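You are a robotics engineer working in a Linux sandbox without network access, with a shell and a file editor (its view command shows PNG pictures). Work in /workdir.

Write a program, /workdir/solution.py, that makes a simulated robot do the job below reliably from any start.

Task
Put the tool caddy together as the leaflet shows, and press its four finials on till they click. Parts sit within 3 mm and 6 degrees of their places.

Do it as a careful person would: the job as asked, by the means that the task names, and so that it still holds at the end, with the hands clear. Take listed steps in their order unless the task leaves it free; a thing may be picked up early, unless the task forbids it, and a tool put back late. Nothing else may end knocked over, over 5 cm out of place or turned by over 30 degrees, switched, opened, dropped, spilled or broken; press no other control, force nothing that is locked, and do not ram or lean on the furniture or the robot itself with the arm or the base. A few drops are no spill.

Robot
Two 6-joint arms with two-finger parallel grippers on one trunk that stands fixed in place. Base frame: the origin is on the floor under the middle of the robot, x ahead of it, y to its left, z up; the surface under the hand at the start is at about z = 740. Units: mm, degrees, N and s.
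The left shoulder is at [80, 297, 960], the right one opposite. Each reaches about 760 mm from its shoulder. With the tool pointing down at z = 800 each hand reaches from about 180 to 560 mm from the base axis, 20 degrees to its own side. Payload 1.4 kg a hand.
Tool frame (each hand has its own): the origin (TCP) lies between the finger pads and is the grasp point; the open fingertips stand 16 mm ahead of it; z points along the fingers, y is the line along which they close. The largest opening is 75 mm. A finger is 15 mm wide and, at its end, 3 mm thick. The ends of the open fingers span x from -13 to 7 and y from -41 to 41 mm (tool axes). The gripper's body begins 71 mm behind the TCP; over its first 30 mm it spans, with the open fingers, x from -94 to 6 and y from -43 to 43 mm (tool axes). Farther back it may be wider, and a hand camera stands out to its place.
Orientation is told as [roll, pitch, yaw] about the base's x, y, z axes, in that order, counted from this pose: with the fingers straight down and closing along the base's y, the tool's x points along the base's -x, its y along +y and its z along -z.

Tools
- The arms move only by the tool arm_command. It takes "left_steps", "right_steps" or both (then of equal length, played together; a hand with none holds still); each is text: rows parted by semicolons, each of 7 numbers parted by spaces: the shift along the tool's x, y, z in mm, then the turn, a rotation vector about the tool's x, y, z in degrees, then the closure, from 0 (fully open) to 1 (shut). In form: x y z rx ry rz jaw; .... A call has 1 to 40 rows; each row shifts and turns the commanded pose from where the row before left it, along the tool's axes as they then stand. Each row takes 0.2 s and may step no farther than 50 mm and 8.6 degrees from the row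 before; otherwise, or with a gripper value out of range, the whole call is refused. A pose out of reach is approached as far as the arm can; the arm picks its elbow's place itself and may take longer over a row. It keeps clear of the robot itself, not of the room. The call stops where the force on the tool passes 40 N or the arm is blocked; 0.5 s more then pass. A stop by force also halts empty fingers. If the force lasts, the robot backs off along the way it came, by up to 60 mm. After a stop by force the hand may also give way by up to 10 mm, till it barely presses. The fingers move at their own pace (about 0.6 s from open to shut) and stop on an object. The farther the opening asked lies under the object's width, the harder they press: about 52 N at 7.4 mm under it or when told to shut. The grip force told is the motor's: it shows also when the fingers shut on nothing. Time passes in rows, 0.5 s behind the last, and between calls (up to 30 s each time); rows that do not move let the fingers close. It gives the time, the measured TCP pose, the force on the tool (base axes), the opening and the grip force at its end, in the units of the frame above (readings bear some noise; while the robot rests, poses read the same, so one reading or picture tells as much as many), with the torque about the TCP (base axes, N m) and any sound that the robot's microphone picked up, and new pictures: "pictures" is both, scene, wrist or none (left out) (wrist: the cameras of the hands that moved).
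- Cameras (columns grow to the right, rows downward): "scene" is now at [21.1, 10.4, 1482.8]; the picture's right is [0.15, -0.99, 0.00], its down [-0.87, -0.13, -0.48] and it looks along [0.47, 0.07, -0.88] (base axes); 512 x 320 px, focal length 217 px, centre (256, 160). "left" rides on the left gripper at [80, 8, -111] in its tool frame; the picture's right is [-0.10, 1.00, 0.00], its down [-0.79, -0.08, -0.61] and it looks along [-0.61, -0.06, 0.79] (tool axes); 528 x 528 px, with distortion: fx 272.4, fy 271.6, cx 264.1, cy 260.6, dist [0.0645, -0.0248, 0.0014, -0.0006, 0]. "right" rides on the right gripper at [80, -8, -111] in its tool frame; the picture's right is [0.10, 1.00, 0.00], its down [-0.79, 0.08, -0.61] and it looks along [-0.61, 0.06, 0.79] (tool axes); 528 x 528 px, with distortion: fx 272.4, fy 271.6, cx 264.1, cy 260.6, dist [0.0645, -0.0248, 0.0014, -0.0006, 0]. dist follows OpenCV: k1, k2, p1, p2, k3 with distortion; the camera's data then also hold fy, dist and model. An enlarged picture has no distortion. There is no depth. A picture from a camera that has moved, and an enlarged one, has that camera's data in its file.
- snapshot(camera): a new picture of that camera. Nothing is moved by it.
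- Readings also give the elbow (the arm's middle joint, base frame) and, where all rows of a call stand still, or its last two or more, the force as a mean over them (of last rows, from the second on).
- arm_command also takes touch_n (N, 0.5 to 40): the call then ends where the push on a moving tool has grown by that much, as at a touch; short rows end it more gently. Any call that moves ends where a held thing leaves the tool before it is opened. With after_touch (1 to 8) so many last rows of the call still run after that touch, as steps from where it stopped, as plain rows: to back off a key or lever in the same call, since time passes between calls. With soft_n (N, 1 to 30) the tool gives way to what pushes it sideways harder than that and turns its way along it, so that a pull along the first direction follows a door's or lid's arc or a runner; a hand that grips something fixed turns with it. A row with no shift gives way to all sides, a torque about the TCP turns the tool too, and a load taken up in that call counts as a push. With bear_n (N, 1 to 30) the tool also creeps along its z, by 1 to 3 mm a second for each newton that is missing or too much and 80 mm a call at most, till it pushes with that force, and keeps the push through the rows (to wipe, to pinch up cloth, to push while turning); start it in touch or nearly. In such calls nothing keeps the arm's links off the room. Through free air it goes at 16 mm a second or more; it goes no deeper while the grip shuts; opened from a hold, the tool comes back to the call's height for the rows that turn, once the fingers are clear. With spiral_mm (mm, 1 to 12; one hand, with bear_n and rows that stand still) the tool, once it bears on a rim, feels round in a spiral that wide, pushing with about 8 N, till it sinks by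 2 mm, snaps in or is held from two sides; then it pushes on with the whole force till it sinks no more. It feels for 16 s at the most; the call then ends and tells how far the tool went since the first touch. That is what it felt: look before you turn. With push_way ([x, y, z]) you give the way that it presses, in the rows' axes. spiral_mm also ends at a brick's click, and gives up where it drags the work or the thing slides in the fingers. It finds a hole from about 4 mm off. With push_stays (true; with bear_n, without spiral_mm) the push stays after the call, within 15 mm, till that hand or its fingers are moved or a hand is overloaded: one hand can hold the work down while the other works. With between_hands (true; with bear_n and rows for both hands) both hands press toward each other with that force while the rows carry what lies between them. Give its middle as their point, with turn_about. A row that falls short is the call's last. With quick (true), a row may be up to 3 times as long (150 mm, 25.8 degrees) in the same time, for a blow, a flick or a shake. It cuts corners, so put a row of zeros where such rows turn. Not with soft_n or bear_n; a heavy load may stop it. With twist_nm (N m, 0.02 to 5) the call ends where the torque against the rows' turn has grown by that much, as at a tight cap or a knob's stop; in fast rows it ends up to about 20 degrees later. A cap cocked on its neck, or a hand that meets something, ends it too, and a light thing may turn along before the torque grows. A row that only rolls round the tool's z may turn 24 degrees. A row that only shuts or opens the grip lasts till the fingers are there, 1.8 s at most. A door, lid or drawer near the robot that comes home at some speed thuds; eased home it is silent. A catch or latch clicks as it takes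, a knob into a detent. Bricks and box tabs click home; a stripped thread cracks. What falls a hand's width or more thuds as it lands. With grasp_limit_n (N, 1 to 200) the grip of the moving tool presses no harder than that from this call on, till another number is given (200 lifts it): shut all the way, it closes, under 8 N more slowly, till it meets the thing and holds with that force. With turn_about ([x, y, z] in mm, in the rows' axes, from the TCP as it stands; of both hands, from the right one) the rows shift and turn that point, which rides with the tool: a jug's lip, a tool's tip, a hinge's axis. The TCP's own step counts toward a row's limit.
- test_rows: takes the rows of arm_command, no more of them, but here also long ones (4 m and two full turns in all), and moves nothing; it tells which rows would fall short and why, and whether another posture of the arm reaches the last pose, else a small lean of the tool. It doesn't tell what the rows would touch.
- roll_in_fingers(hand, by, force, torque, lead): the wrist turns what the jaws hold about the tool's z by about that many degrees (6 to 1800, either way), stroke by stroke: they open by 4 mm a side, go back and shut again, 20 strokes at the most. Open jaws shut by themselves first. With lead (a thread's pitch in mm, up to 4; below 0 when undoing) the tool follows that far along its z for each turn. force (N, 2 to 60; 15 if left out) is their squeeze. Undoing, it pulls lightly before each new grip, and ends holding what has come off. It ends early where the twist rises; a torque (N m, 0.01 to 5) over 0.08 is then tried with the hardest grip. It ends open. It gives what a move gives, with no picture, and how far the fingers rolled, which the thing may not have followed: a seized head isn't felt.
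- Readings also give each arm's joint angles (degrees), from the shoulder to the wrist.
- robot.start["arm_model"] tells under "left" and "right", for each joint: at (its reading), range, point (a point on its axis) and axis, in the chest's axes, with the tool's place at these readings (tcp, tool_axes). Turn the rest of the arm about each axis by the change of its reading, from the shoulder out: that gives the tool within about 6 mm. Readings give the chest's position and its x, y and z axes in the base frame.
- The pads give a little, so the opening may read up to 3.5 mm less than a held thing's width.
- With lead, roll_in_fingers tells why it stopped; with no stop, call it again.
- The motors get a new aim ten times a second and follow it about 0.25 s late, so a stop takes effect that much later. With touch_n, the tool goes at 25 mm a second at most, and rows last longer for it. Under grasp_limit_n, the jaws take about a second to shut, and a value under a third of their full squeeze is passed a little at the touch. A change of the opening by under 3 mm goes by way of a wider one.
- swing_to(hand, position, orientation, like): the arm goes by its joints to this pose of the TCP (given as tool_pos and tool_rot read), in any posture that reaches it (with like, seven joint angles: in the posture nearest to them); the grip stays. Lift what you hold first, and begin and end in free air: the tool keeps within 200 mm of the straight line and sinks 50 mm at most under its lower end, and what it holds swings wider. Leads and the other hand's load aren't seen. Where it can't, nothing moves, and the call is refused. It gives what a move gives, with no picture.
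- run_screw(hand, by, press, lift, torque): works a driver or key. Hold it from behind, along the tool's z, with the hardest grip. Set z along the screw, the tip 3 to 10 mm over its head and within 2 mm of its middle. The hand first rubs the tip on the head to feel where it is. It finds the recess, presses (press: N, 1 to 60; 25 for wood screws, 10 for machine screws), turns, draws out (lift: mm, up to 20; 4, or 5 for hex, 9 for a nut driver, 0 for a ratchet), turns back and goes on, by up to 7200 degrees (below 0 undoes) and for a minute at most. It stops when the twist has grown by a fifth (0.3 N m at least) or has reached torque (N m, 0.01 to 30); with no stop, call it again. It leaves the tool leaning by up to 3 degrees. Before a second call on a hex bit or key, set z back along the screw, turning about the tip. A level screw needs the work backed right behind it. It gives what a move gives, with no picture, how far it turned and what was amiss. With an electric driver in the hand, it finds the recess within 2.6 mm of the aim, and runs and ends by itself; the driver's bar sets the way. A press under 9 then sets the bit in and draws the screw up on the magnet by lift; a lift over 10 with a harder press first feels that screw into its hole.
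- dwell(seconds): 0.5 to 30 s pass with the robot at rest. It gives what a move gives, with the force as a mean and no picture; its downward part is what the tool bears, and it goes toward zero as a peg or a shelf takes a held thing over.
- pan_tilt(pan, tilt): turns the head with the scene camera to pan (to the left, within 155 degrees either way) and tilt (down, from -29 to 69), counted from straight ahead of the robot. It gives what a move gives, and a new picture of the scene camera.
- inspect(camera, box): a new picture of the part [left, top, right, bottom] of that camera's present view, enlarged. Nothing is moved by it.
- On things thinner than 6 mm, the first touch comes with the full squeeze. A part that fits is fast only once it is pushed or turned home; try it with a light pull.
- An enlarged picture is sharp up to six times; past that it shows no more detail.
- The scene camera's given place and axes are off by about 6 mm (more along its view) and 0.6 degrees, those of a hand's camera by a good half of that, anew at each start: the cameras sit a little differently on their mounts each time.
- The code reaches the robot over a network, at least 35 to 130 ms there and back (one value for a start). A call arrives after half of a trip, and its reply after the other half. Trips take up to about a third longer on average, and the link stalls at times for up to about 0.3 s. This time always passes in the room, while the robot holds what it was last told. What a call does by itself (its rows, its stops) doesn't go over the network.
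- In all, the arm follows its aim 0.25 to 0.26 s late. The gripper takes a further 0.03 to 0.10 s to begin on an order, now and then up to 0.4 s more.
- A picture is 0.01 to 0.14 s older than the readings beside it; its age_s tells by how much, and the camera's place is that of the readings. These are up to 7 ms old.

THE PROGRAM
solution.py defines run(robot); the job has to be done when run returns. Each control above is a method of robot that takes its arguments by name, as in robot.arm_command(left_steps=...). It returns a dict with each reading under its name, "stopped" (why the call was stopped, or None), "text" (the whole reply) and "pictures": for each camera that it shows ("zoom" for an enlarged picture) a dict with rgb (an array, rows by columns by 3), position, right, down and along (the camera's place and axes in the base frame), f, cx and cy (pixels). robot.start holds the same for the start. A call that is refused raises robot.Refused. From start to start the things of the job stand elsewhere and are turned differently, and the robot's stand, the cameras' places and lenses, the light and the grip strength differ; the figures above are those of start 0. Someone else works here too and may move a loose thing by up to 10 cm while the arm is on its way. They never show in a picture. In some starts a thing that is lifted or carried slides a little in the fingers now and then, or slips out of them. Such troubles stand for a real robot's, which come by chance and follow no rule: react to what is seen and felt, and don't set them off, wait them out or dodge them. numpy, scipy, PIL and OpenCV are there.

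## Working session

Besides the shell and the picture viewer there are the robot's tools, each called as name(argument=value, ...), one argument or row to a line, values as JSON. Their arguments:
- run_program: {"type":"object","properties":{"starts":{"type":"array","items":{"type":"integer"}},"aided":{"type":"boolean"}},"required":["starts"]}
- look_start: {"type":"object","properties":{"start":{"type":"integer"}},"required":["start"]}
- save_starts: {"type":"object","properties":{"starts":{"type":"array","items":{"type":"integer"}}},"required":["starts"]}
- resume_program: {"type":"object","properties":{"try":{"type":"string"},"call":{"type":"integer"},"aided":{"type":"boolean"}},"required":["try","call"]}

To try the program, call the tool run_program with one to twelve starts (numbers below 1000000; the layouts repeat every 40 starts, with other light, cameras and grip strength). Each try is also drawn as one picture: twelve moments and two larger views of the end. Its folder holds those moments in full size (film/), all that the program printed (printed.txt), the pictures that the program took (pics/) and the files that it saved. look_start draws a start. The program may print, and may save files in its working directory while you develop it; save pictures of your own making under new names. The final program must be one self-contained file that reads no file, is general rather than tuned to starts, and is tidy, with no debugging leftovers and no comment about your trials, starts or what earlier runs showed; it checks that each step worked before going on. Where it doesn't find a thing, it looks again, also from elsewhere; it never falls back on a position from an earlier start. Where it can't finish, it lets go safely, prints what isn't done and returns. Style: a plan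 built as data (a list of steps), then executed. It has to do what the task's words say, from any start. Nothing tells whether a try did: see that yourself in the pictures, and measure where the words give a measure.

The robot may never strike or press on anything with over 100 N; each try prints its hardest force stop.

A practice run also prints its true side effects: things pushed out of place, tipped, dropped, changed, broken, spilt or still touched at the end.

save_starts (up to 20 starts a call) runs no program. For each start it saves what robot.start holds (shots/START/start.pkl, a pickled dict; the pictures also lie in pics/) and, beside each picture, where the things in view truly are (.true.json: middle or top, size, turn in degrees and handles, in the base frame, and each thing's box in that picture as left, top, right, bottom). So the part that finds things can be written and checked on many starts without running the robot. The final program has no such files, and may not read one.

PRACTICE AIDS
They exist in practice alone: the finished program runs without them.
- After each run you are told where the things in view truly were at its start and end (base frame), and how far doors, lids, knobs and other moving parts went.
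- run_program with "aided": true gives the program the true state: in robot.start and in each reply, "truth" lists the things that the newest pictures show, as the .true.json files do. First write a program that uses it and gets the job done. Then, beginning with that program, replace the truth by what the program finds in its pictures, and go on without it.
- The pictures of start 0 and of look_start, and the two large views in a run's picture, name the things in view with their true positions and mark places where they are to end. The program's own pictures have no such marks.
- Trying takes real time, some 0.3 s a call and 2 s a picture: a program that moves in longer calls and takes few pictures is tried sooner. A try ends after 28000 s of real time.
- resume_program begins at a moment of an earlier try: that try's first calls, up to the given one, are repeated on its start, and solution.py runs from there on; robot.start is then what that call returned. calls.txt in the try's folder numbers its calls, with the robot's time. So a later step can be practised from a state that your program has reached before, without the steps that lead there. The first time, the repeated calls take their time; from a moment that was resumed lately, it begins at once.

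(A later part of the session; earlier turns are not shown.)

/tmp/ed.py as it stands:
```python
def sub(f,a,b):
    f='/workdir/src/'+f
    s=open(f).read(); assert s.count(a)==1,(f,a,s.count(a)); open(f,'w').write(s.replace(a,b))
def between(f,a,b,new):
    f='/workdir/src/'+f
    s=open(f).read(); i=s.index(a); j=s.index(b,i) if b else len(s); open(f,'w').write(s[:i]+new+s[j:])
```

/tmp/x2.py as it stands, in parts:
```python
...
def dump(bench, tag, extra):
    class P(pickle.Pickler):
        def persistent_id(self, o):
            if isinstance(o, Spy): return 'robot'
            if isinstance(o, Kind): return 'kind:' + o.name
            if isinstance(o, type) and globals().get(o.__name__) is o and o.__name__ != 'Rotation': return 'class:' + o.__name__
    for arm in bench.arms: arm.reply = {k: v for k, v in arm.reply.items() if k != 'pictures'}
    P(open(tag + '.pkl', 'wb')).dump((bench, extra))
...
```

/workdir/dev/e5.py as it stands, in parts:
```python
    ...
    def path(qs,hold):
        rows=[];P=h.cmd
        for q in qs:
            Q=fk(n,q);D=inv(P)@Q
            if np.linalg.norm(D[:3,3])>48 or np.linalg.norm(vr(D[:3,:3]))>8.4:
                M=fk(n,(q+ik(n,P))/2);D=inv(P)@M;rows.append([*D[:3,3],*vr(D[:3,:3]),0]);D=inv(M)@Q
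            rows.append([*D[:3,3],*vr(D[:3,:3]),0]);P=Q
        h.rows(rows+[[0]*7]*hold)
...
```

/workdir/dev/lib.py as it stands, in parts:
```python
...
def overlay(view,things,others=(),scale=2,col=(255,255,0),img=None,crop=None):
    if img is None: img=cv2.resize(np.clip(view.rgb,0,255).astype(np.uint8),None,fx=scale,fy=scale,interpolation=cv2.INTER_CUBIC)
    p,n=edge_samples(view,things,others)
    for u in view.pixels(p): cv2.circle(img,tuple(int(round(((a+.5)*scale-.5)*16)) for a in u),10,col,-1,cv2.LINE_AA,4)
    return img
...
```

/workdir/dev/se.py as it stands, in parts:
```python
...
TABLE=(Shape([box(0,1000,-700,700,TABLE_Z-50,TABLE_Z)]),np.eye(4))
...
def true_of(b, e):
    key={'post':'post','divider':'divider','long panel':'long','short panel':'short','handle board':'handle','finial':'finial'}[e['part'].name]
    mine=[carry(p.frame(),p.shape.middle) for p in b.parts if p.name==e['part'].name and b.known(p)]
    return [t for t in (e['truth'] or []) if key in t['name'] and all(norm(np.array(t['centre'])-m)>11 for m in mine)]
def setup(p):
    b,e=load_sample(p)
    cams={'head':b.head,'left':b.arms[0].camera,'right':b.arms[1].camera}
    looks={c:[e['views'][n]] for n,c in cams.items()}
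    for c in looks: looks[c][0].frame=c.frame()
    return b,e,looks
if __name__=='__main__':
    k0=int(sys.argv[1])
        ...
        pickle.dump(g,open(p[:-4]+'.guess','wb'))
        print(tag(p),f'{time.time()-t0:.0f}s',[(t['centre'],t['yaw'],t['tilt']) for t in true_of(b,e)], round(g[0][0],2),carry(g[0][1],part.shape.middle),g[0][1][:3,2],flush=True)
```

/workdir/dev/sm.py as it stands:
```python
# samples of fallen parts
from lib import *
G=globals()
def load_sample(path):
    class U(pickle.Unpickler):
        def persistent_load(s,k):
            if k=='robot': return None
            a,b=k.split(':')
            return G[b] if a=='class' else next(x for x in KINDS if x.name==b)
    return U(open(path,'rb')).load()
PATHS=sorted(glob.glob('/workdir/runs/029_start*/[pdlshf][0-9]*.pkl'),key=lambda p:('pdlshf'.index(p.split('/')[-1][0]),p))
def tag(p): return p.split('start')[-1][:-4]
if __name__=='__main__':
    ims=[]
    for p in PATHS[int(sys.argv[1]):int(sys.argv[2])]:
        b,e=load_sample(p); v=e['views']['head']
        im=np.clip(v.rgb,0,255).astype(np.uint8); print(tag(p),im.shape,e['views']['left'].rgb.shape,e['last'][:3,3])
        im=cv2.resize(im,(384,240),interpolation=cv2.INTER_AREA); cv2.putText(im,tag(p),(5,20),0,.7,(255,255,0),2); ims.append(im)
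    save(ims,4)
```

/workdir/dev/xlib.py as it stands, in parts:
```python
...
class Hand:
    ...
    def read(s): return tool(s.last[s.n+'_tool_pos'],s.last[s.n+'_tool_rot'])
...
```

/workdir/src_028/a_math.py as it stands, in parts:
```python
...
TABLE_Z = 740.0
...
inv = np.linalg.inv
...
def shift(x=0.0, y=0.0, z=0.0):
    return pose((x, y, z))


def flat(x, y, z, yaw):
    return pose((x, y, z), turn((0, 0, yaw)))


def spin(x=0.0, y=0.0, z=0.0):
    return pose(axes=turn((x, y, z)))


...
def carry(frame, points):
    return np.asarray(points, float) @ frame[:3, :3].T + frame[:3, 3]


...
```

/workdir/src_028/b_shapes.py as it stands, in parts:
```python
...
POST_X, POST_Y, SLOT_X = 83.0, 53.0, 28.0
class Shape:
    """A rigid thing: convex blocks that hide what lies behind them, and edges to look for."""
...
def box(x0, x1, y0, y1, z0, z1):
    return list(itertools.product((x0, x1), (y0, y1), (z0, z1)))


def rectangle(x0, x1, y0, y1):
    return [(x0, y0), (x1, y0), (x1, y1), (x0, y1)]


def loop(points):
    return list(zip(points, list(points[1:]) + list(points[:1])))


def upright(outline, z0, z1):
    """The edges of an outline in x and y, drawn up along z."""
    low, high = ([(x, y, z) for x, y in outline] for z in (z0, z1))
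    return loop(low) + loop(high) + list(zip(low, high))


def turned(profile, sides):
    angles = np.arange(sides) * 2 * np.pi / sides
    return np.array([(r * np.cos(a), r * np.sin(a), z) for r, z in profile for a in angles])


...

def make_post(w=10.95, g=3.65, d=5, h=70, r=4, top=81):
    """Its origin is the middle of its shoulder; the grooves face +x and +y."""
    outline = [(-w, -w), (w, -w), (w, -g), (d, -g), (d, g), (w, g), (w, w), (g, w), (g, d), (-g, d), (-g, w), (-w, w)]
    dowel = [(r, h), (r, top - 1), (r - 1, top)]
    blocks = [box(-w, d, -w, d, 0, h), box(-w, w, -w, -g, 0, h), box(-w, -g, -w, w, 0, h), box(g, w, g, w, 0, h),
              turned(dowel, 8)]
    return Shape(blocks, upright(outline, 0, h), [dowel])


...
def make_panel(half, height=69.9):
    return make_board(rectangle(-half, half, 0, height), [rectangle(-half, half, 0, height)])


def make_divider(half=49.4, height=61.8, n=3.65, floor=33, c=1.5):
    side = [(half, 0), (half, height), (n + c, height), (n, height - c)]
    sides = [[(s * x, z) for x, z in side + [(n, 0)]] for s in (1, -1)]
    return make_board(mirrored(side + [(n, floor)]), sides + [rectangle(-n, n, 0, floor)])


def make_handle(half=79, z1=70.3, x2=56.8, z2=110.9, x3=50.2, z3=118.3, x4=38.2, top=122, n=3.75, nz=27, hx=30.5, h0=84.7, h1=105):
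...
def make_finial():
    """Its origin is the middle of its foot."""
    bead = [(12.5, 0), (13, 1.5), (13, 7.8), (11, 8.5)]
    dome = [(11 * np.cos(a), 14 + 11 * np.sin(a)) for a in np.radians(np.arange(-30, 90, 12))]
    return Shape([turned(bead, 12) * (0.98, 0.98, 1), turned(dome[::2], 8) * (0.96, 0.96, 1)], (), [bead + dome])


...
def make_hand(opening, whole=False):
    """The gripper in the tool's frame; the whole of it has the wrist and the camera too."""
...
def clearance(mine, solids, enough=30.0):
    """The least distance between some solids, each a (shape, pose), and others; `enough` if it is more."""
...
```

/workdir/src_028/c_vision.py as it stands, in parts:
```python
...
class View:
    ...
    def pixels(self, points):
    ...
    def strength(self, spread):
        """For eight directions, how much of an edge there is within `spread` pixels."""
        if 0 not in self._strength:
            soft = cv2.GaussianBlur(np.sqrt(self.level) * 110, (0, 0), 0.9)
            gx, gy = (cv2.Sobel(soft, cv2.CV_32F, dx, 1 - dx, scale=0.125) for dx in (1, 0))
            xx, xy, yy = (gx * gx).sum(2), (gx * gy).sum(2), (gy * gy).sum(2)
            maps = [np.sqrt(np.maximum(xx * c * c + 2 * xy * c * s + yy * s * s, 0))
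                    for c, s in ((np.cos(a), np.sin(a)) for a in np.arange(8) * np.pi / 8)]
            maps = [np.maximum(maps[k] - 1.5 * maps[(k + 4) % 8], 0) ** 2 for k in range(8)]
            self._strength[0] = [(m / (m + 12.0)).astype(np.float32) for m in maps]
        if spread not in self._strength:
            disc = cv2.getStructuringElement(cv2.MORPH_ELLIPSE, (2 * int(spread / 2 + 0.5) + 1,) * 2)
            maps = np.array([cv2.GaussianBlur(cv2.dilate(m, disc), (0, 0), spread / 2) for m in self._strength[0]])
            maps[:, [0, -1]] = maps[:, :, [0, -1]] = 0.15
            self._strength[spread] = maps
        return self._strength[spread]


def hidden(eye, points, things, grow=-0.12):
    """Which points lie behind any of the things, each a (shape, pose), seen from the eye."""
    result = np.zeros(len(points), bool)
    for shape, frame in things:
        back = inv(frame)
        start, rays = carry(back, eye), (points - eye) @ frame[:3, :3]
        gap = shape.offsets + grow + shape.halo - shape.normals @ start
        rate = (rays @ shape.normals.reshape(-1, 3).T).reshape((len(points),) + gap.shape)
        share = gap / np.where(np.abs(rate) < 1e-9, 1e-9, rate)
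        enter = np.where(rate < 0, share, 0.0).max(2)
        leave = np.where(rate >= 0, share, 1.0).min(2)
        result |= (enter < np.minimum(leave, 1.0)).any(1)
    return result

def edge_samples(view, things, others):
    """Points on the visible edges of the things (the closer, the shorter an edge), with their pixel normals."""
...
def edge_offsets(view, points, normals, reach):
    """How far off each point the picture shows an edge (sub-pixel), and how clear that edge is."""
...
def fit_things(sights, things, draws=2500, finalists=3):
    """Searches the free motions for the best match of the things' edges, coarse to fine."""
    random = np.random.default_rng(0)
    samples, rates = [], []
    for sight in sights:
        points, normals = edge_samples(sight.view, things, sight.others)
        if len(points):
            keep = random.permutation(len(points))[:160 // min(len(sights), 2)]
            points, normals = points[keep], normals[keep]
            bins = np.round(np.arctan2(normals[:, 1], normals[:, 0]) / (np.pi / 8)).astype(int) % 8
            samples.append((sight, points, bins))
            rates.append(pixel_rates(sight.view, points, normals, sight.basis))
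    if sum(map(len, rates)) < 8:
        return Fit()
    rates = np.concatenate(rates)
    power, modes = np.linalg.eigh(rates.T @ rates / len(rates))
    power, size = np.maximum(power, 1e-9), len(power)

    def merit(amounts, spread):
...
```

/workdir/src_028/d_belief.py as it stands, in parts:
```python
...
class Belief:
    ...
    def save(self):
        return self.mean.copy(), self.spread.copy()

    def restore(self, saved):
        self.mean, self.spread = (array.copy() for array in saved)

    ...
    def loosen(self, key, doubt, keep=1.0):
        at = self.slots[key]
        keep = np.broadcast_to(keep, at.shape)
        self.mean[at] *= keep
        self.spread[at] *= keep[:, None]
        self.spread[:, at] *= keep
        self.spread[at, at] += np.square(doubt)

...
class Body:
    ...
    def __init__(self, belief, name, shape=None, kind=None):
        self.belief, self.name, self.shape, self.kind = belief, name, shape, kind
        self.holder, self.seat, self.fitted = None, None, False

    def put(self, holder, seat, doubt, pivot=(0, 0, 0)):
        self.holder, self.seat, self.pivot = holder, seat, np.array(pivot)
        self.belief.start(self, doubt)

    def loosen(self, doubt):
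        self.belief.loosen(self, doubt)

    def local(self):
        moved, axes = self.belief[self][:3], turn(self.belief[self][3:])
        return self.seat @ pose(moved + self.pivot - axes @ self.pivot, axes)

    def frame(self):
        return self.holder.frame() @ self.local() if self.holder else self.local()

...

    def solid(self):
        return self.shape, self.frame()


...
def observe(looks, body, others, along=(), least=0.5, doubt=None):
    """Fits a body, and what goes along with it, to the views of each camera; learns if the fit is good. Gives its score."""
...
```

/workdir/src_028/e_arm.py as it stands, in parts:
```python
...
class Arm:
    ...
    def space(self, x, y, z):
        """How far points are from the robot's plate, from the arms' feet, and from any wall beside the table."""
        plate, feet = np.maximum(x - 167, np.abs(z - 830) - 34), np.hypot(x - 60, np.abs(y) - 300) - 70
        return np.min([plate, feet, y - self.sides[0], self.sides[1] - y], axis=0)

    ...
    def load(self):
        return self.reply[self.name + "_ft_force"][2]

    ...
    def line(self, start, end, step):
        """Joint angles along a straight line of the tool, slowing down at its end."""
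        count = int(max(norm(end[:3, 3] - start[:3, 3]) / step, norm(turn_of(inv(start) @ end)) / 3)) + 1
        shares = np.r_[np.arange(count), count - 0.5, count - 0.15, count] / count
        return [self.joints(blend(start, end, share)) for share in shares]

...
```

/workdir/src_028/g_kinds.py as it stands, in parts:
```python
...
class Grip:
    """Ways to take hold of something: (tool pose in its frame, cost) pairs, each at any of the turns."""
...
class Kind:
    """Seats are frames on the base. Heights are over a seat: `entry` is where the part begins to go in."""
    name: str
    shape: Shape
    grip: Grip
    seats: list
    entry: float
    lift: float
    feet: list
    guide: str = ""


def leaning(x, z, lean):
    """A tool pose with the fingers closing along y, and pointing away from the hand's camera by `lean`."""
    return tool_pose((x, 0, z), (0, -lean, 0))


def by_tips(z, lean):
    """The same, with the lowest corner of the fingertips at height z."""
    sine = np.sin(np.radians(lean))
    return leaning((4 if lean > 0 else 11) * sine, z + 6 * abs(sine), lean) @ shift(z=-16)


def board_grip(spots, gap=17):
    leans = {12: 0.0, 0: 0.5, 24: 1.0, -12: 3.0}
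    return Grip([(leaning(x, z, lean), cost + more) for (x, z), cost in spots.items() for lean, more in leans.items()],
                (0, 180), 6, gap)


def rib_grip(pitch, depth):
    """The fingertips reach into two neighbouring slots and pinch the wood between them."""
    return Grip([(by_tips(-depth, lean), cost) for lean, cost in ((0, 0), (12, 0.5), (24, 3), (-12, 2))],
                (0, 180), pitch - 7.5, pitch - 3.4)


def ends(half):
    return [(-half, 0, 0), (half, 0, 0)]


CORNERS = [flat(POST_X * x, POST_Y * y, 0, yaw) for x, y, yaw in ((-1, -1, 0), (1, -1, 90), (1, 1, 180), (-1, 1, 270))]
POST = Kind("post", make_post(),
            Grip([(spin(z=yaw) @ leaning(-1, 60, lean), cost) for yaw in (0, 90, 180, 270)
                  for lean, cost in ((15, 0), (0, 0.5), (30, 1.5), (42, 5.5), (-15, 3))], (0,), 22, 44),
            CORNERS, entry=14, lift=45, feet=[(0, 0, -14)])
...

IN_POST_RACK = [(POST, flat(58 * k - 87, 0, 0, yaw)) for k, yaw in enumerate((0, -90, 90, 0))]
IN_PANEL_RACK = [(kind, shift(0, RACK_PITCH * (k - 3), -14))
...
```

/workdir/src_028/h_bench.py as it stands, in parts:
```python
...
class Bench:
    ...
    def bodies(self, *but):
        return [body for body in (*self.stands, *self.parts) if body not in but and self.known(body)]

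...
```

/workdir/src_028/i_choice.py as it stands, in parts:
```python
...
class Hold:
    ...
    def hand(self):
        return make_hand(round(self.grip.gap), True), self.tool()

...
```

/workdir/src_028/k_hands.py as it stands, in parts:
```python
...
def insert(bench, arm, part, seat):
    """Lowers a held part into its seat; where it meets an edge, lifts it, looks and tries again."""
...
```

```bash
cd /workdir/dev; cat > se2.py <<'E'
from se import *
def variants(part):
    m=part.shape.middle
    turns=[spin(y=f)@spin(z=q) for f in (0,180) for q in ((0,90,180,270) if part.kind is POST else (0,))]
    return [shift(*m)@t@shift(*-m) for t in turns]
def fine(b,part,looks,g,n=5,verbose=False):
    solids=[x.solid() for x in b.bodies()]+[TABLE]
    chosen=[]
    ext=lambda f: np.r_[carry(f,part.shape.corners).min(0),carry(f,part.shape.corners).max(0)]
    for m,f in g[:200]:
        if len(chosen)<n and all(np.abs(ext(f)-ext(o)).max()>14 for _,o in chosen) and -8<clearance([(part.shape,f)],solids)<8: chosen.append((m,f))
    saved=b.belief.save(); tried=[]
    part.put(None,np.eye(4),[0]*6,part.shape.middle); saved=b.belief.save()
    for m,f in chosen:
        for v in variants(part):
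            b.belief.restore(saved); part.put(None,f@v,[0]*6,part.shape.middle)
            s=observe(looks,part,b.arms+b.bodies(part),least=0.3,doubt=(4,4,4,5,5,5))
            tried.append((s,m,part.frame(),clearance([part.solid()],solids)))
    return sorted(tried,key=lambda t:-t[0])
if __name__=='__main__':
    k0=int(sys.argv[1])
    for p in [p for p in PATHS if tag(p).split('/')[1][0]!='f'][k0::2]:
        b,e,looks=setup(p); part=e['part']; t0=time.time()
        tr=fine(b,part,looks,pickle.load(open(p[:-4]+'.guess','rb')))
        pickle.dump(tr,open(p[:-4]+'.fine','wb'))
        print(tag(p),f'{time.time()-t0:.0f}s',[(t['centre'],t['tilt']) for t in true_of(b,e)])
        for s,m,f,c in tr[:3]: print(f'    {s:.2f} {m:.2f} c={c:.0f}',carry(f,part.shape.middle).round(0),f[:3,2],flush=True)
E
export OMP_NUM_THREADS=1 OPENBLAS_NUM_THREADS=1; python se2.py 0 > /tmp/o0 2>&1 & python se2.py 1 > /tmp/o1 2>&1; wait; cat /tmp/o0 /tmp/o1
```

```text
0/p1 52s [([441.0, -3.0, 767.0], 90)]
    0.72 0.46 c=0 [446.  -1. 768.] [0.95 0.3  0.01]
    0.72 0.40 c=0 [446.  -1. 768.] [0.95 0.3  0.01]
    0.72 0.40 c=0 [436.  -4. 768.] [-0.95 -0.3  -0.01]
1/p2 47s [([268.0, 87.0, 803.0], 0)]
    0.90 0.49 c=14 [266.  88. 811.] [ 0. -0.  1.]
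    0.86 0.34 c=4 [266.  89. 800.] [-0.  0. -1.]
    0.86 0.35 c=5 [267.  88. 800.] [-0.  0. -1.]
5/p3 44s [([467.0, 186.0, 751.0], 90)]
    0.81 0.45 c=1 [471. 179. 752.] [ 0.43 -0.9   0.  ]
    0.81 0.47 c=1 [471. 179. 752.] [ 0.43 -0.9   0.  ]
    0.81 0.40 c=1 [471. 179. 752.] [ 0.43 -0.9   0.  ]
0/d1 8s [([419.0, 35.0, 770.0], 69)]
    0.74 0.34 c=-2 [418.  34. 770.] [ 0.3  -0.88  0.36]
    0.73 0.35 c=-1 [418.  33. 770.] [ 0.3  -0.88  0.36]
    0.66 0.23 c=-1 [419.  33. 770.] [ 0.31 -0.88  0.34]
11/d1 9s [([321.0, 96.0, 787.0], 0)]
    0.70 0.36 c=-1 [320.  99. 786.] [-0.  0.  1.]
    0.69 0.22 c=-1 [319.  97. 786.] [0.03 0.04 1.  ]
    0.58 0.36 c=-0 [320.  99. 786.] [ 0. -0. -1.]
12/d2 10s [([348.0, -36.0, 787.0], 0)]
    0.76 0.34 c=-0 [348. -36. 787.] [0. 0. 1.]
    0.76 0.42 c=-0 [348. -36. 787.] [0. 0. 1.]
    0.61 0.42 c=-0 [348. -36. 787.] [ 0. -0. -1.]
7/d1 10s [([373.0, 23.0, 783.0], 20)]
    0.49 0.44 c=0 [474.  16. 774.] [ 0.6   0.01 -0.8 ]
    0.49 0.43 c=-11 [484.  17. 762.] [ 0.51  0.24 -0.83]
    0.48 0.48 c=-5 [476.  14. 775.] [ 0.19 -0.98  0.01]
9/d2 11s [([324.0, 28.0, 787.0], 0)]
    0.74 0.41 c=-1 [324.  29. 786.] [0. 0. 1.]
    0.74 0.27 c=-1 [324.  29. 786.] [0. 0. 1.]
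    0.57 0.41 c=-1 [324.  29. 786.] [ 0. -0. -1.]
11/l1 9s [([390.0, 76.0, 765.0], 90)]
    0.77 0.47 c=4 [390.  79. 764.] [ 0.88  0.48 -0.01]
    0.77 0.47 c=4 [390.  79. 764.] [-0.88 -0.48  0.01]
    0.77 0.24 c=4 [390.  79. 764.] [ 0.88  0.48 -0.01]
13/l1 8s [([394.0, 15.0, 814.0], 90)]
    0.74 0.33 c=-2 [394.  16. 812.] [ 0.9  -0.43  0.  ]
    0.74 0.19 c=-2 [394.  17. 812.] [ 0.9  -0.43  0.  ]
    0.74 0.33 c=-2 [394.  16. 812.] [-0.9   0.43 -0.  ]
14/l2 8s [([382.0, 42.0, 814.0], 90)]
    0.82 0.37 c=-2 [385.  41. 813.] [-0.25 -0.97  0.01]
    0.81 0.22 c=-2 [385.  41. 813.] [ 0.25  0.97 -0.01]
    0.81 0.37 c=-2 [385.  41. 813.] [ 0.25  0.97 -0.01]
9/l2 9s [([409.0, -87.0, 755.0], 113), ([326.0, 139.0, 743.0], 90)]
    0.79 0.30 c=-1 [326. 140. 742.] [ 0.35 -0.94 -0.02]
    0.79 0.30 c=-1 [326. 140. 742.] [-0.35  0.94  0.02]
    0.53 0.18 c=2 [326. 141. 746.] [-0.34  0.94 -0.02]
14/s1 8s [([68.0, 181.0, 49.0], 90)]
    0.66 0.32 c=-1 [356.  49. 812.] [-0.25 -0.97  0.01]
    0.66 0.32 c=-1 [356.  49. 812.] [ 0.25  0.97 -0.01]
    0.51 0.34 c=-12 [219. -10. 776.] [-0.    1.    0.01]
19/h1 14s [([305.0, 75.0, 844.0], 0)]
    0.62 0.28 c=-0 [305.  75. 843.] [0. 0. 1.]
    0.62 0.27 c=-1 [305.  76. 843.] [0. 0. 1.]
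    0.62 0.28 c=-1 [305.  75. 843.] [0. 0. 1.]
0/p2r 41s [([441.0, -3.0, 767.0], 90), ([411.0, -278.0, 793.0], 0)]
    0.79 0.23 c=-8 [ 410. -280.  792.] [-0.  0. -1.]
    0.79 0.29 c=-8 [ 410. -279.  791.] [-0.  0. -1.]
    0.77 0.17 c=2 [ 410. -279.  802.] [ 0. -0.  1.]
1/p4 46s [([441.0, 78.0, 803.0], 0), ([199.0, 142.0, 756.0], 101)]
    0.87 0.56 c=14 [440.  80. 811.] [ 0. -0.  1.]
    0.85 0.56 c=3 [440.  80. 800.] [-0.  0. -1.]
    0.82 0.56 c=14 [440.  80. 811.] [ 0. -0.  1.]
7/p4 45s [([492.0, 13.0, 751.0], 90)]
    0.60 0.57 c=-9 [496.   8. 747.] [ 0.18 -0.98  0.02]
    0.59 0.57 c=2 [488.  17. 759.] [-0.17  0.98 -0.02]
    0.57 0.57 c=-0 [492.   7. 756.] [ 0.15 -0.99  0.02]
1/d1r 9s [([360.0, 386.0, 777.0], 0)]
    0.79 0.28 c=-8 [358. 388. 777.] [-0.  0.  1.]
    0.69 0.28 c=-8 [358. 388. 777.] [-0. -0. -1.]
    0.55 0.28 c=1 [373. 383. 789.] [-0.58  0.06  0.82]
11/d2 11s [([321.0, 96.0, 787.0], 0), ([377.0, 115.0, 787.0], 0)]
    0.75 0.45 c=-1 [321.  99. 786.] [-0.01 -0.02  1.  ]
    0.75 0.31 c=-1 [321.  99. 786.] [-0.01 -0.02  1.  ]
    0.60 0.45 c=-1 [320.  99. 786.] [-0. -0. -1.]
5/d1 9s [([313.0, 135.0, 783.0], 17)]
    0.51 0.29 c=-1 [450. 174. 783.] [ 0.4  -0.91  0.05]
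    0.48 0.29 c=-1 [452. 167. 785.] [-0.38  0.92 -0.09]
    0.48 0.27 c=2 [447. 170. 789.] [ 0.32 -0.93  0.17]
7/d2 10s [([373.0, 23.0, 783.0], 20), ([336.0, 56.0, 784.0], 5)]
    0.78 0.40 c=-7 [336.  57. 784.] [-0.03 -0.08  1.  ]
    0.63 0.40 c=-7 [336.  57. 784.] [ 0.03  0.08 -1.  ]
    0.54 0.40 c=1 [463.   4. 786.] [-0.24  0.97  0.05]
0/l1r 8s [([470.0, 341.0, 784.0], 41)]
    0.82 0.11 c=-5 [469. 342. 784.] [ 0.65 -0.11  0.75]
    0.81 0.14 c=-4 [469. 341. 784.] [ 0.65 -0.12  0.75]
    0.81 0.11 c=-5 [469. 342. 784.] [-0.65  0.11 -0.75]
12/l1 9s [([410.0, -180.0, 743.0], 90)]
    0.85 0.38 c=-1 [ 410. -180.  742.] [-0.01 -1.    0.  ]
    0.85 0.38 c=-1 [ 410. -180.  742.] [ 0.01  1.   -0.  ]
    0.81 0.25 c=-1 [ 410. -179.  743.] [ 0.01  1.   -0.  ]
13/l2 9s [([394.0, 14.0, 814.0], 90), ([341.0, 36.0, 851.0], 9)]
    0.74 0.28 c=-2 [341.  37. 851.] [-0.04 -0.14  0.99]
    0.74 0.28 c=-2 [341.  37. 851.] [ 0.04  0.14 -0.99]
    0.48 0.31 c=-9 [216.  68. 769.] [ 0.16  0.04 -0.99]
9/l1 8s [([409.0, -87.0, 755.0], 113)]
    0.72 0.19 c=-2 [409. -87. 754.] [-0.04 -0.92  0.39]
    0.72 0.19 c=-2 [409. -87. 754.] [ 0.04  0.92 -0.39]
    0.72 0.34 c=-2 [409. -87. 754.] [ 0.04  0.92 -0.39]
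13/s1 8s [([422.0, 136.0, 755.0], 103)]
    0.56 0.22 c=-1 [408.  42. 812.] [-0.92  0.39 -0.  ]
    0.56 0.22 c=-1 [408.  42. 812.] [ 0.92 -0.39  0.  ]
    0.56 0.19 c=-1 [408.  42. 812.] [-0.92  0.39 -0.  ]
17/h1 15s [([306.0, 122.0, 830.0], 90)]
    0.65 0.41 c=-1 [307. 121. 828.] [-0.52  0.86 -0.  ]
    0.65 0.29 c=-1 [307. 121. 828.] [-0.52  0.86 -0.  ]
    0.59 0.19 c=-2 [307. 121. 828.] [-0.51  0.86 -0.  ]
```

```bash
cd /workdir/dev; cat > /tmp/t1.py <<'E'
import sys; sys.path.insert(0,'/workdir/dev')
from se import *
ims=[]
sh=make_post(); t=6.75
sh2=Shape(sh.blocks+[box(-t,t,-t,t,-14,0)],list(sh.edges)+upright(rectangle(-t,t,-t,t),-14,0),sh.rounds)
for name in ('5/p3','1/p2','7/p4'):
    p=[p for p in PATHS if tag(p)==name][0]
    b,e,looks=setup(p); tr=pickle.load(open(p[:-4]+'.fine','rb')); f=tr[0][2]
    print(true_of(b,e))
    for c,(v,) in looks.items():
        im=overlay(v,[(sh2,f)],[],3); u=(v.pixels(carry(f,(0,0,33)))*3).astype(int); im=np.pad(im,((220,220),(220,220),(0,0))); ims.append(im[u[1]:u[1]+440,u[0]:u[0]+440])
save(ims,3)
E
python /tmp/t1.py
```

```text
[{'name': 'grooved post', 'centre': [467.0, 186.0, 751.0], 'size': [22.0, 22.0, 95.0], 'yaw': 26.0, 'tilt': 90, 'foot_top_z': [740.0, 762.0]}]
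[{'name': 'grooved post', 'centre': [268.0, 87.0, 803.0], 'size': [22.0, 22.0, 95.0], 'yaw': -29.0, 'tilt': 0, 'foot_top_z': [756.0, 851.0]}]
[{'name': 'grooved post', 'centre': [492.0, 13.0, 751.0], 'size': [22.0, 22.0, 95.0], 'yaw': 23.0, 'tilt': 90, 'foot_top_z': [740.0, 762.0]}]
```

View /workdir/pics/m.png

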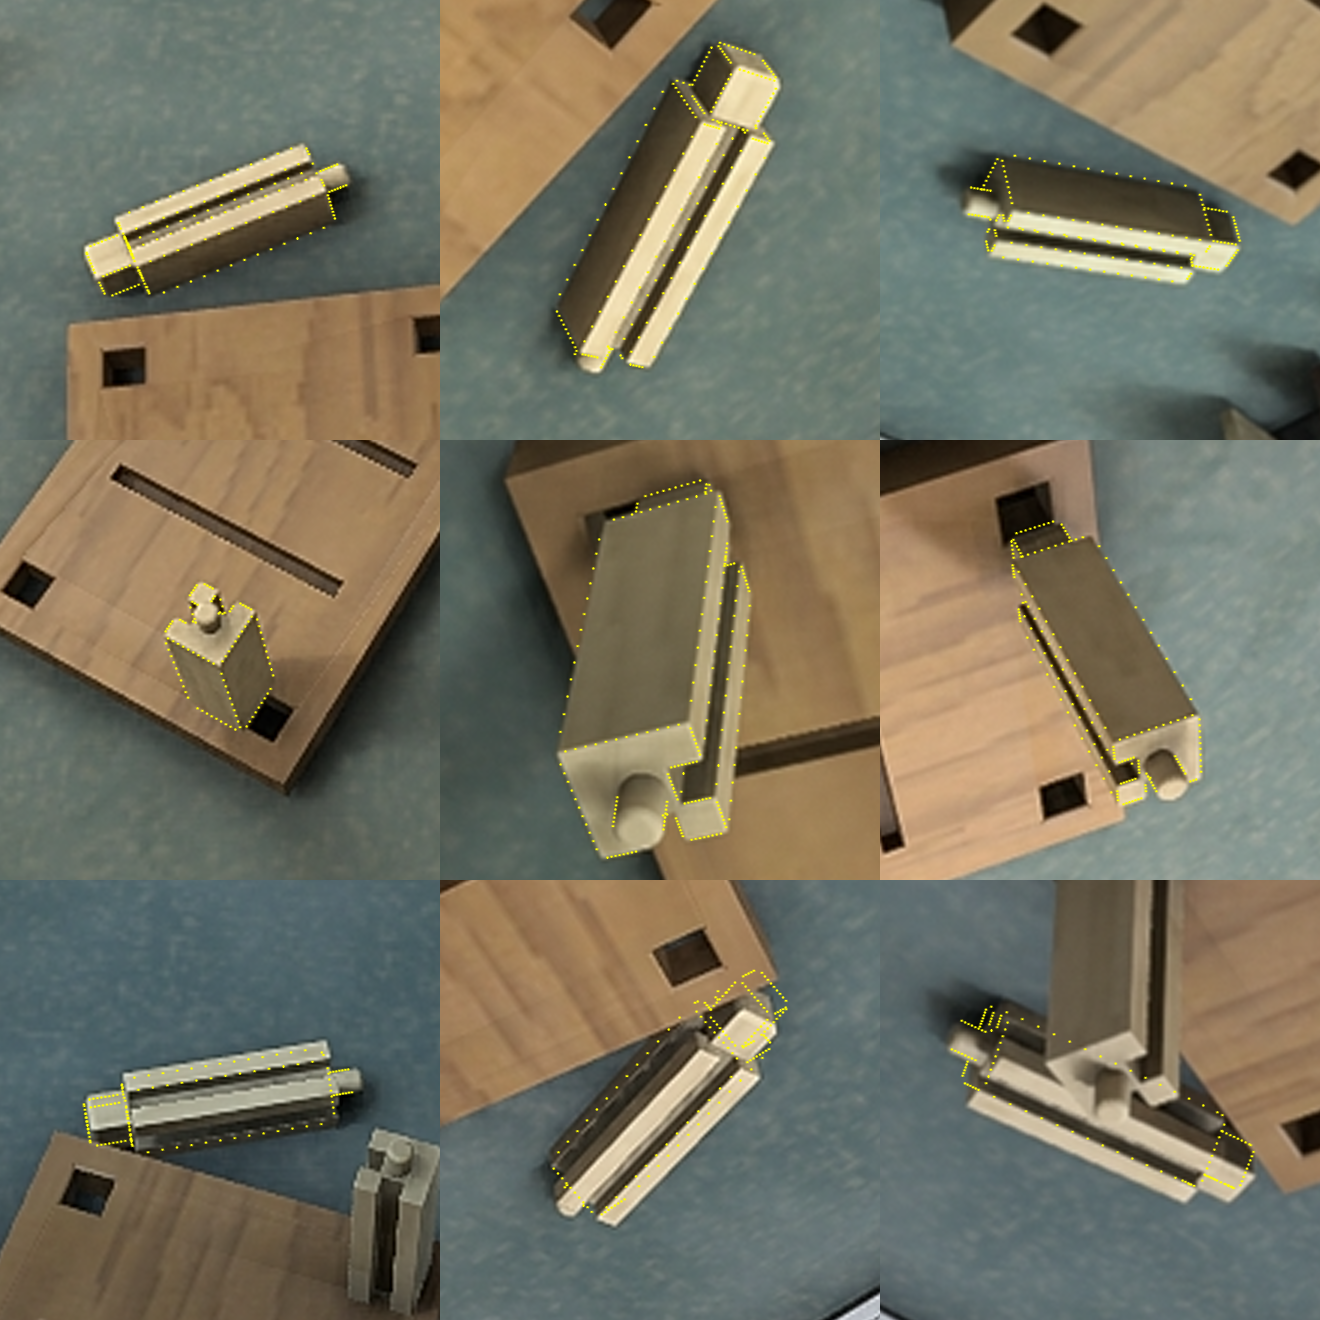

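```bash
cd /workdir/dev; cat > /tmp/t2.py <<'E'
import sys; sys.path.insert(0,'/workdir/dev')
from se import *
sh=make_post()
for name in ('5/p3','1/p2','1/p4','0/p1'):
    p=[p for p in PATHS if tag(p)==name][0]
    b,e,looks=setup(p); tr=pickle.load(open(p[:-4]+'.fine','rb')); f=tr[0][2]; part=e['part']
    part.put(None,f,(1,1,1,1,1,1),part.shape.middle); observe(looks,part,b.arms+b.bodies(part)); f=part.frame()
    side=[];bot=[]
    for c,(v,) in looks.items():
        v.frame=c.frame(); t=7
        sh2=Shape(sh.blocks+[box(-t,t,-t,t,-14,0)],upright(rectangle(-t,t,-t,t),-14,0))
        pts,n=edge_samples(v,[(sh2,f)],b.solids(part)[len(b.walls):]); 
        if not len(pts): continue
        off,cl=edge_offsets(v,pts,n,2); loc=carry(inv(f),pts)
        dt=np.c_[np.sign(loc[:,:2])*(np.abs(loc[:,:2])>6.99),0*off]@f[:3,:3].T; dz=np.c_[0*off,0*off,-1.*(loc[:,2]<-13.99)]@f[:3,:3].T
        A=np.array([((v.pixels(pts+.01*d)-v.pixels(pts))*n).sum(1)*100 for d in (dt,dz)]).T
        side.append(np.c_[A,off,cl])
    S=np.concatenate(side); x=np.zeros(2)
    for _ in range(5):
        w=S[:,3]/(1+((S[:,2]-S[:,:2]@x)/.6)**2); x=np.linalg.solve(S[:,:2].T@(S[:,:2]*w[:,None])+.01*np.eye(2),S[:,:2].T@(w*S[:,2]))
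    print(name,len(S),7+x[0],14+x[1])
E
python /tmp/t2.py
```

```text
5/p3 171 6.933245312540278 13.838552933893752
1/p2 51 7.032461531754618 13.135381222714349
1/p4 74 6.786505043162333 13.747354178594179
0/p1 213 6.824665253602421 14.075493376179379
```

```bash
cd /workdir; cat /tmp/ed.py; cat dev/fake.py; cat > /tmp/e1.py <<'E'
exec(open('/tmp/ed.py').read())
# shapes
sub('b_shapes.py','def make_post(w=10.95, g=3.65, d=5, h=70, r=4, top=81):','def make_post(w=10.95, g=3.65, d=5, h=70, r=4, top=81, t=6.9, foot=-13.9):')
sub('b_shapes.py','''              turned(dowel, 8)]
    return Shape(blocks, upright(outline, 0, h), [dowel])''','''              turned(dowel, 8), box(-t, t, -t, t, foot, 0)]
    return Shape(blocks, upright(outline, 0, h) + upright(rectangle(-t, t, -t, t), foot, 0), [dowel])''')
sub('b_shapes.py','''    return Shape([turned(bead, 12) * (0.98, 0.98, 1), turned(dome[::2], 8) * (0.96, 0.96, 1)], (), [bead + dome])''',
'''    blocks = [turned(bead, 12) * (0.98, 0.98, 1), turned(dome[::2], 8) * (0.96, 0.96, 1)]
    return Shape(blocks, loop(turned([(5, 0)], 10)), [bead + dome])''')
# vision
sub('c_vision.py','''        return self._strength[spread]
''','''        return self._strength[spread]

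    def disregard(self, solids):
        """Takes the edges of these solids out of later searches."""
        self.strength(3)
        self._strength = {0: self._strength[0]}
        points, normals = edge_samples(self, solids, [])
        for pixel, normal, k in zip(self.pixels(points), normals, directions(normals)):
            a, b = (np.round(pixel + side * normal[::-1] * (1, -1)).astype(int).tolist() for side in (-6, 6))
            for near in (k - 1, k, k + 1):
                cv2.line(self._strength[0][near % 8], a, b, 0.0, 6)


def directions(normals):
    return np.round(np.arctan2(normals[:, 1], normals[:, 0]) / (np.pi / 8)).astype(int) % 8
''')
sub('c_vision.py','''            bins = np.round(np.arctan2(normals[:, 1], normals[:, 0]) / (np.pi / 8)).astype(int) % 8
            samples.append((sight, points, bins))''','''            samples.append((sight, points, directions(normals)))''')
# belief
sub('d_belief.py','''        self.holder, self.seat, self.fitted = None, None, False
''','''        self.holder, self.seat, self.fitted = None, None, False
        self.hold, self.taken_from, self.last_seen = None, None, None
''')
sub('d_belief.py','''    def loosen(self, doubt):
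        self.belief.loosen(self, doubt)
''','''    def loosen(self, doubt):
        """Adds doubt along its own axes or, if it has no holder, along the room's."""
        at = self.belief.slots[self]
        root = np.kron(np.eye(2), np.eye(3) if self.holder else self.seat[:3, :3].T) * doubt
        self.belief.spread[np.ix_(at, at)] += root @ root.T
''')
# arm
sub('e_arm.py','''    def solid(self):
        return make_hand(round(self.opening)), self.frame()''','''    def solid(self, whole=False):
        return make_hand(round(self.opening), whole), self.frame()''')
sub('e_arm.py','''        """How far points are from the robot's plate, from the arms' feet, and from any wall beside the table."""''',
'''        """How far points are from the robot's plate, the arms' feet and any wall beside the table; below it, none."""''')
sub('e_arm.py','''self.sides[1] - y], axis=0)''','''self.sides[1] - y, 12 * (z - TABLE_Z + 3)], axis=0)''')
# kinds
sub('g_kinds.py','''    """Seats are frames on the base. Heights are over a seat: `entry` is where the part begins to go in."""
    name: str
    shape: Shape
    grip: Grip
''','''    """Seats are frames on the base. Heights are over a seat: `entry` is where the part begins to go in.
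    The makeshift grip is for a part that has fallen over."""
    name: str
    shape: Shape
    grip: Grip
    makeshift: Grip
''')
sub('g_kinds.py','''def rib_grip(pitch, depth):''','''def edge_grip(spots, low, high):
    """The fingertips pinch a lying board by two edges, off its middle, which leaves room for the other hand."""
    return Grip([(shift(side * x, 0, (low + high) / 2) @ spin(x=90) @ spin(z=yaw) @ by_tips(-3, lean), cost + more)
                 for x, cost in spots.items() for side in (1, -1) for yaw in (0, 180)
                 for lean, more in ((0, 0), (15, 0.5), (30, 3), (-15, 2))], (0, 180), high - low, min(high - low + 16, 75))


def side_ways(z, leans, yaws=(0,)):
    """The fingertips reach past the axis of a lying post or finial."""
    return [(spin(z=yaw) @ leaning(0, z, lean) @ shift(z=-8), cost) for yaw in yaws for lean, cost in leans.items()]


def rib_grip(pitch, depth):''')
between('g_kinds.py','CORNERS = [flat','IN_POST_RACK = ','''QUARTERS, ALL_ROUND = (0, 90, 180, 270), tuple(range(0, 360, 15))
CORNERS = [flat(POST_X * x, POST_Y * y, 0, yaw) for x, y, yaw in ((-1, -1, 0), (1, -1, 90), (1, 1, 180), (-1, 1, 270))]
POST = Kind("post", make_post(),
            Grip([(spin(z=yaw) @ leaning(-1, 60, lean), cost) for yaw in QUARTERS
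                  for lean, cost in ((15, 0), (0, 0.5), (30, 1.5), (42, 5.5), (-15, 3))], (0,), 22, 44),
            Grip(side_ways(14, {90: 0.5, 105: 0, 120: 1, 75: 3, -90: 1, -105: 2, -75: 2}, QUARTERS), (0,), 22, 38),
            CORNERS, entry=14, lift=45, feet=[(0, 0, -14)])
DIVIDER = Kind("divider", make_divider(), board_grip({(14, 44): 0, (-12, 52): 2.5}, gap=30),
               edge_grip({35: 0, 22: 1}, 0, 61.8),
               [flat(x, 0, -7, 90) for x in (-SLOT_X, SLOT_X)], entry=7, lift=60, feet=ends(49))
LONG_PANEL = Kind("long panel", make_panel(77.4), board_grip({(-10, 52): 0, (-10, 64): 1.5, (0, 52): 0.5, (0, 64): 2}),
                  edge_grip({35: 0, 60: 1.5}, 0, 69.9),
                  [shift(y=y) for y in (-POST_Y, POST_Y)], entry=81, lift=85, feet=ends(77), guide="post")
SHORT_PANEL = Kind("short panel", make_panel(47.4), board_grip({(0, 52): 0, (-10, 52): 0.5, (0, 62): 1.5}),
                   edge_grip({34: 0}, 0, 69.9),
                   [flat(x, 0, 0, 90) for x in (-POST_X, POST_X)], entry=81, lift=85, feet=ends(47), guide="post")
HANDLE = Kind("handle board", make_handle(), board_grip({(-8, 70): 0, (0, 116): 2}, gap=26), edge_grip({23: 0}, 105, 122),
              [shift()], entry=70, lift=80, feet=ends(79), guide="divider")
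FINIAL = Kind("finial", make_finial(),
              Grip([(by_tips(2, lean), cost) for lean, cost in (
                  (10, 0), (0, 0.3), (20, 0.7), (30, 2), (40, 5), (-15, 3), (-30, 6), (-37, 7))], ALL_ROUND, 26, 46),
              Grip(side_ways(6, {-60: 0, -72: 2, 75: 0, 87: 3, -90: 8, 105: 8}), ALL_ROUND, 26, 46),
              [corner @ shift(z=70) for corner in CORNERS], entry=11, lift=35, feet=[(0, 0, 0)], guide="post")

''')
E
python /tmp/e1.py; sed -n 75,105p src/g_kinds.py
```

```text
def sub(f,a,b):
    f='/workdir/src/'+f
    s=open(f).read(); assert s.count(a)==1,(f,a,s.count(a)); open(f,'w').write(s.replace(a,b))
def between(f,a,b,new):
    f='/workdir/src/'+f
    s=open(f).read(); i=s.index(a); j=s.index(b,i) if b else len(s); open(f,'w').write(s[:i]+new+s[j:])
# a bench built from true layouts, for trying the choices without the robot
from lib import *
def say(*a): print(*[np.round(x,1) if isinstance(x,(float,np.ndarray)) else x for x in a])
import builtins;builtins.say=say
class R: pass
def things(s):
    th={}
    for c in ['scene','left','right']:
        for t in json.load(open(f'../shots/{s}/pics/000_{c}.true.json'))['things']: th[(t['name'],tuple(t['centre']))]=t
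    return list(th.values())
EDGE={0:190,1:190,2:275,3:330,4:230,5:190,6:190,7:190,8:290,9:190}
def fake(s):
    r=R();r.start=pickle.load(open(f'../shots/{s}/start.pkl','rb'));b=Bench(r);tr=things(s);T=lambda n:[t for t in tr if t['name']==n]
    t=T('caddy base')[0];b.base.put(None,truepose(t,756),[0]*6)
    t=max(T('short panel'),key=lambda t:t['centre'][0]);b.panel_rack.put(None,truepose(t,760),[0]*6)
    t=max(T('grooved post'),key=lambda t:t['centre'][1]);b.post_rack.put(None,truepose(t,760)@shift(87),[0]*6)
    for t in T('turned finial'): b.add(FINIAL).put(None,shift(*t['centre'][:2],740),[0]*6)
    near=min(min(carry(x.frame(),x.shape.corners)[:,0]) for x in b.bodies())
    b.table=ConvexHull(rectangle(EDGE.get(s,max(190,near-30)),900,-520,620)).equations
    for a in b.arms: a.q=a.aim=HANDS_UP.copy();a.sides=(-535,635)
    return b
def shake(b,rs):
    for st in b.stands: st.seat=shift(*rs.normal(size=2)*(25,15))@st.seat@spin(z=rs.normal()*(60 if st is b.base else 6))
def movefin(b,f,off,out):
    h=choose_hold(b,[(f,np.eye(4),FINIAL.grip,0)],(),b.solids)
    if h is None: out.append('fin-STUCK');return False
    f.way=h.way;spot=choose_spot(b,h.arm,f,off);out.append(f"fin{h.score:.0f}>({spot[0,3]:.0f},{spot[1,3]:.0f})");f.seat=shift(*spot[:3,3]);return True
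def doslide(b,st,m,out):
    for f in in_the_way(b,swept(b,st,m)): movefin(b,f,swept(b,st,m),out)
    h=hold_for(b,st,m)
    if h is None: out.append('NOHOLD');return
    b.homes.setdefault(st,st.frame());d=(m@st.seat-st.seat)[:2,3];st.seat=m@st.seat
    out.append(f"[{st.name[:3]} {d[0]:.0f},{d[1]:.0f},{yaw_of(m):.0f} {h.arm.name[0]}:{h.body.name[:3]}{h.score:.0f}]")
if __name__=='__main__':
    builtins.say=lambda *a:None;import lib;lib.say=builtins.say
    for s in map(int,sys.argv[1:]):
        b=fake(s%100);out=[];t0=time.time()
        if s>=100: shake(b,np.random.default_rng(s))
        for kind in KINDS:
          out.append('|')
          while b.waiting(kind):
            for st in dict.fromkeys([b.base]+[p.holder for p in b.waiting(kind)]):
                m=choose_slide(b,st,kind) if st in b.stands else None
                if m is not None: doslide(b,st,m,out)
            h,seat=choose_job(b,kind)
            if kind is FINIAL and (h.score<4 or kind.grip.costs[h.way]>4) and movefin(b,h.body,[],out): h,seat=choose_job(b,kind)
            out.append(f"{h.arm.name[0]}{h.score:.0f}"+(f"/{np.degrees(np.arccos(-kind.grip.ways[h.way][0][2,2])):.0f}" if h.score<10 else ''));h.body.put(b.base,seat,[0]*6);h.body.fitted=True
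        for r,home in list(b.homes.items()):
            if r is not b.base: doslide(b,r,home@inv(r.frame()),out)
        print(s,' '.join(out),f'{time.time()-t0:.0f}s',flush=True)
    return [(-half, 0, 0), (half, 0, 0)]


QUARTERS, ALL_ROUND = (0, 90, 180, 270), tuple(range(0, 360, 15))
CORNERS = [flat(POST_X * x, POST_Y * y, 0, yaw) for x, y, yaw in ((-1, -1, 0), (1, -1, 90), (1, 1, 180), (-1, 1, 270))]
POST = Kind("post", make_post(),
            Grip([(spin(z=yaw) @ leaning(-1, 60, lean), cost) for yaw in QUARTERS
                  for lean, cost in ((15, 0), (0, 0.5), (30, 1.5), (42, 5.5), (-15, 3))], (0,), 22, 44),
            Grip(side_ways(14, {90: 0.5, 105: 0, 120: 1, 75: 3, -90: 1, -105: 2, -75: 2}, QUARTERS), (0,), 22, 38),
            CORNERS, entry=14, lift=45, feet=[(0, 0, -14)])
DIVIDER = Kind("divider", make_divider(), board_grip({(14, 44): 0, (-12, 52): 2.5}, gap=30),
               edge_grip({35: 0, 22: 1}, 0, 61.8),
               [flat(x, 0, -7, 90) for x in (-SLOT_X, SLOT_X)], entry=7, lift=60, feet=ends(49))
LONG_PANEL = Kind("long panel", make_panel(77.4), board_grip({(-10, 52): 0, (-10, 64): 1.5, (0, 52): 0.5, (0, 64): 2}),
                  edge_grip({35: 0, 60: 1.5}, 0, 69.9),
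                  [shift(y=y) for y in (-POST_Y, POST_Y)], entry=81, lift=85, feet=ends(77), guide="post")
SHORT_PANEL = Kind("short panel", make_panel(47.4), board_grip({(0, 52): 0, (-10, 52): 0.5, (0, 62): 1.5}),
                   edge_grip({34: 0}, 0, 69.9),
                   [flat(x, 0, 0, 90) for x in (-POST_X, POST_X)], entry=81, lift=85, feet=ends(47), guide="post")
HANDLE = Kind("handle board", make_handle(), board_grip({(-8, 70): 0, (0, 116): 2}, gap=26), edge_grip({23: 0}, 105, 122),
              [shift()], entry=70, lift=80, feet=ends(79), guide="divider")
FINIAL = Kind("finial", make_finial(),
              Grip([(by_tips(2, lean), cost) for lean, cost in (
                  (10, 0), (0, 0.3), (20, 0.7), (30, 2), (40, 5), (-15, 3), (-30, 6), (-37, 7))], ALL_ROUND, 26, 46),
              Grip(side_ways(6, {-60: 0, -72: 2, 75: 0, 87: 3, -90: 8, 105: 8}), ALL_ROUND, 26, 46),
              [corner @ shift(z=70) for corner in CORNERS], entry=11, lift=35, feet=[(0, 0, 0)], guide="post")

IN_POST_RACK = [(POST, flat(58 * k - 87, 0, 0, yaw)) for k, yaw in enumerate((0, -90, 90, 0))]
IN_PANEL_RACK = [(kind, shift(0, RACK_PITCH * (k - 3), -14))
                 for k, kind in enumerate([DIVIDER] * 2 + [SHORT_PANEL] * 2 + [LONG_PANEL] * 2 + [HANDLE])]
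```

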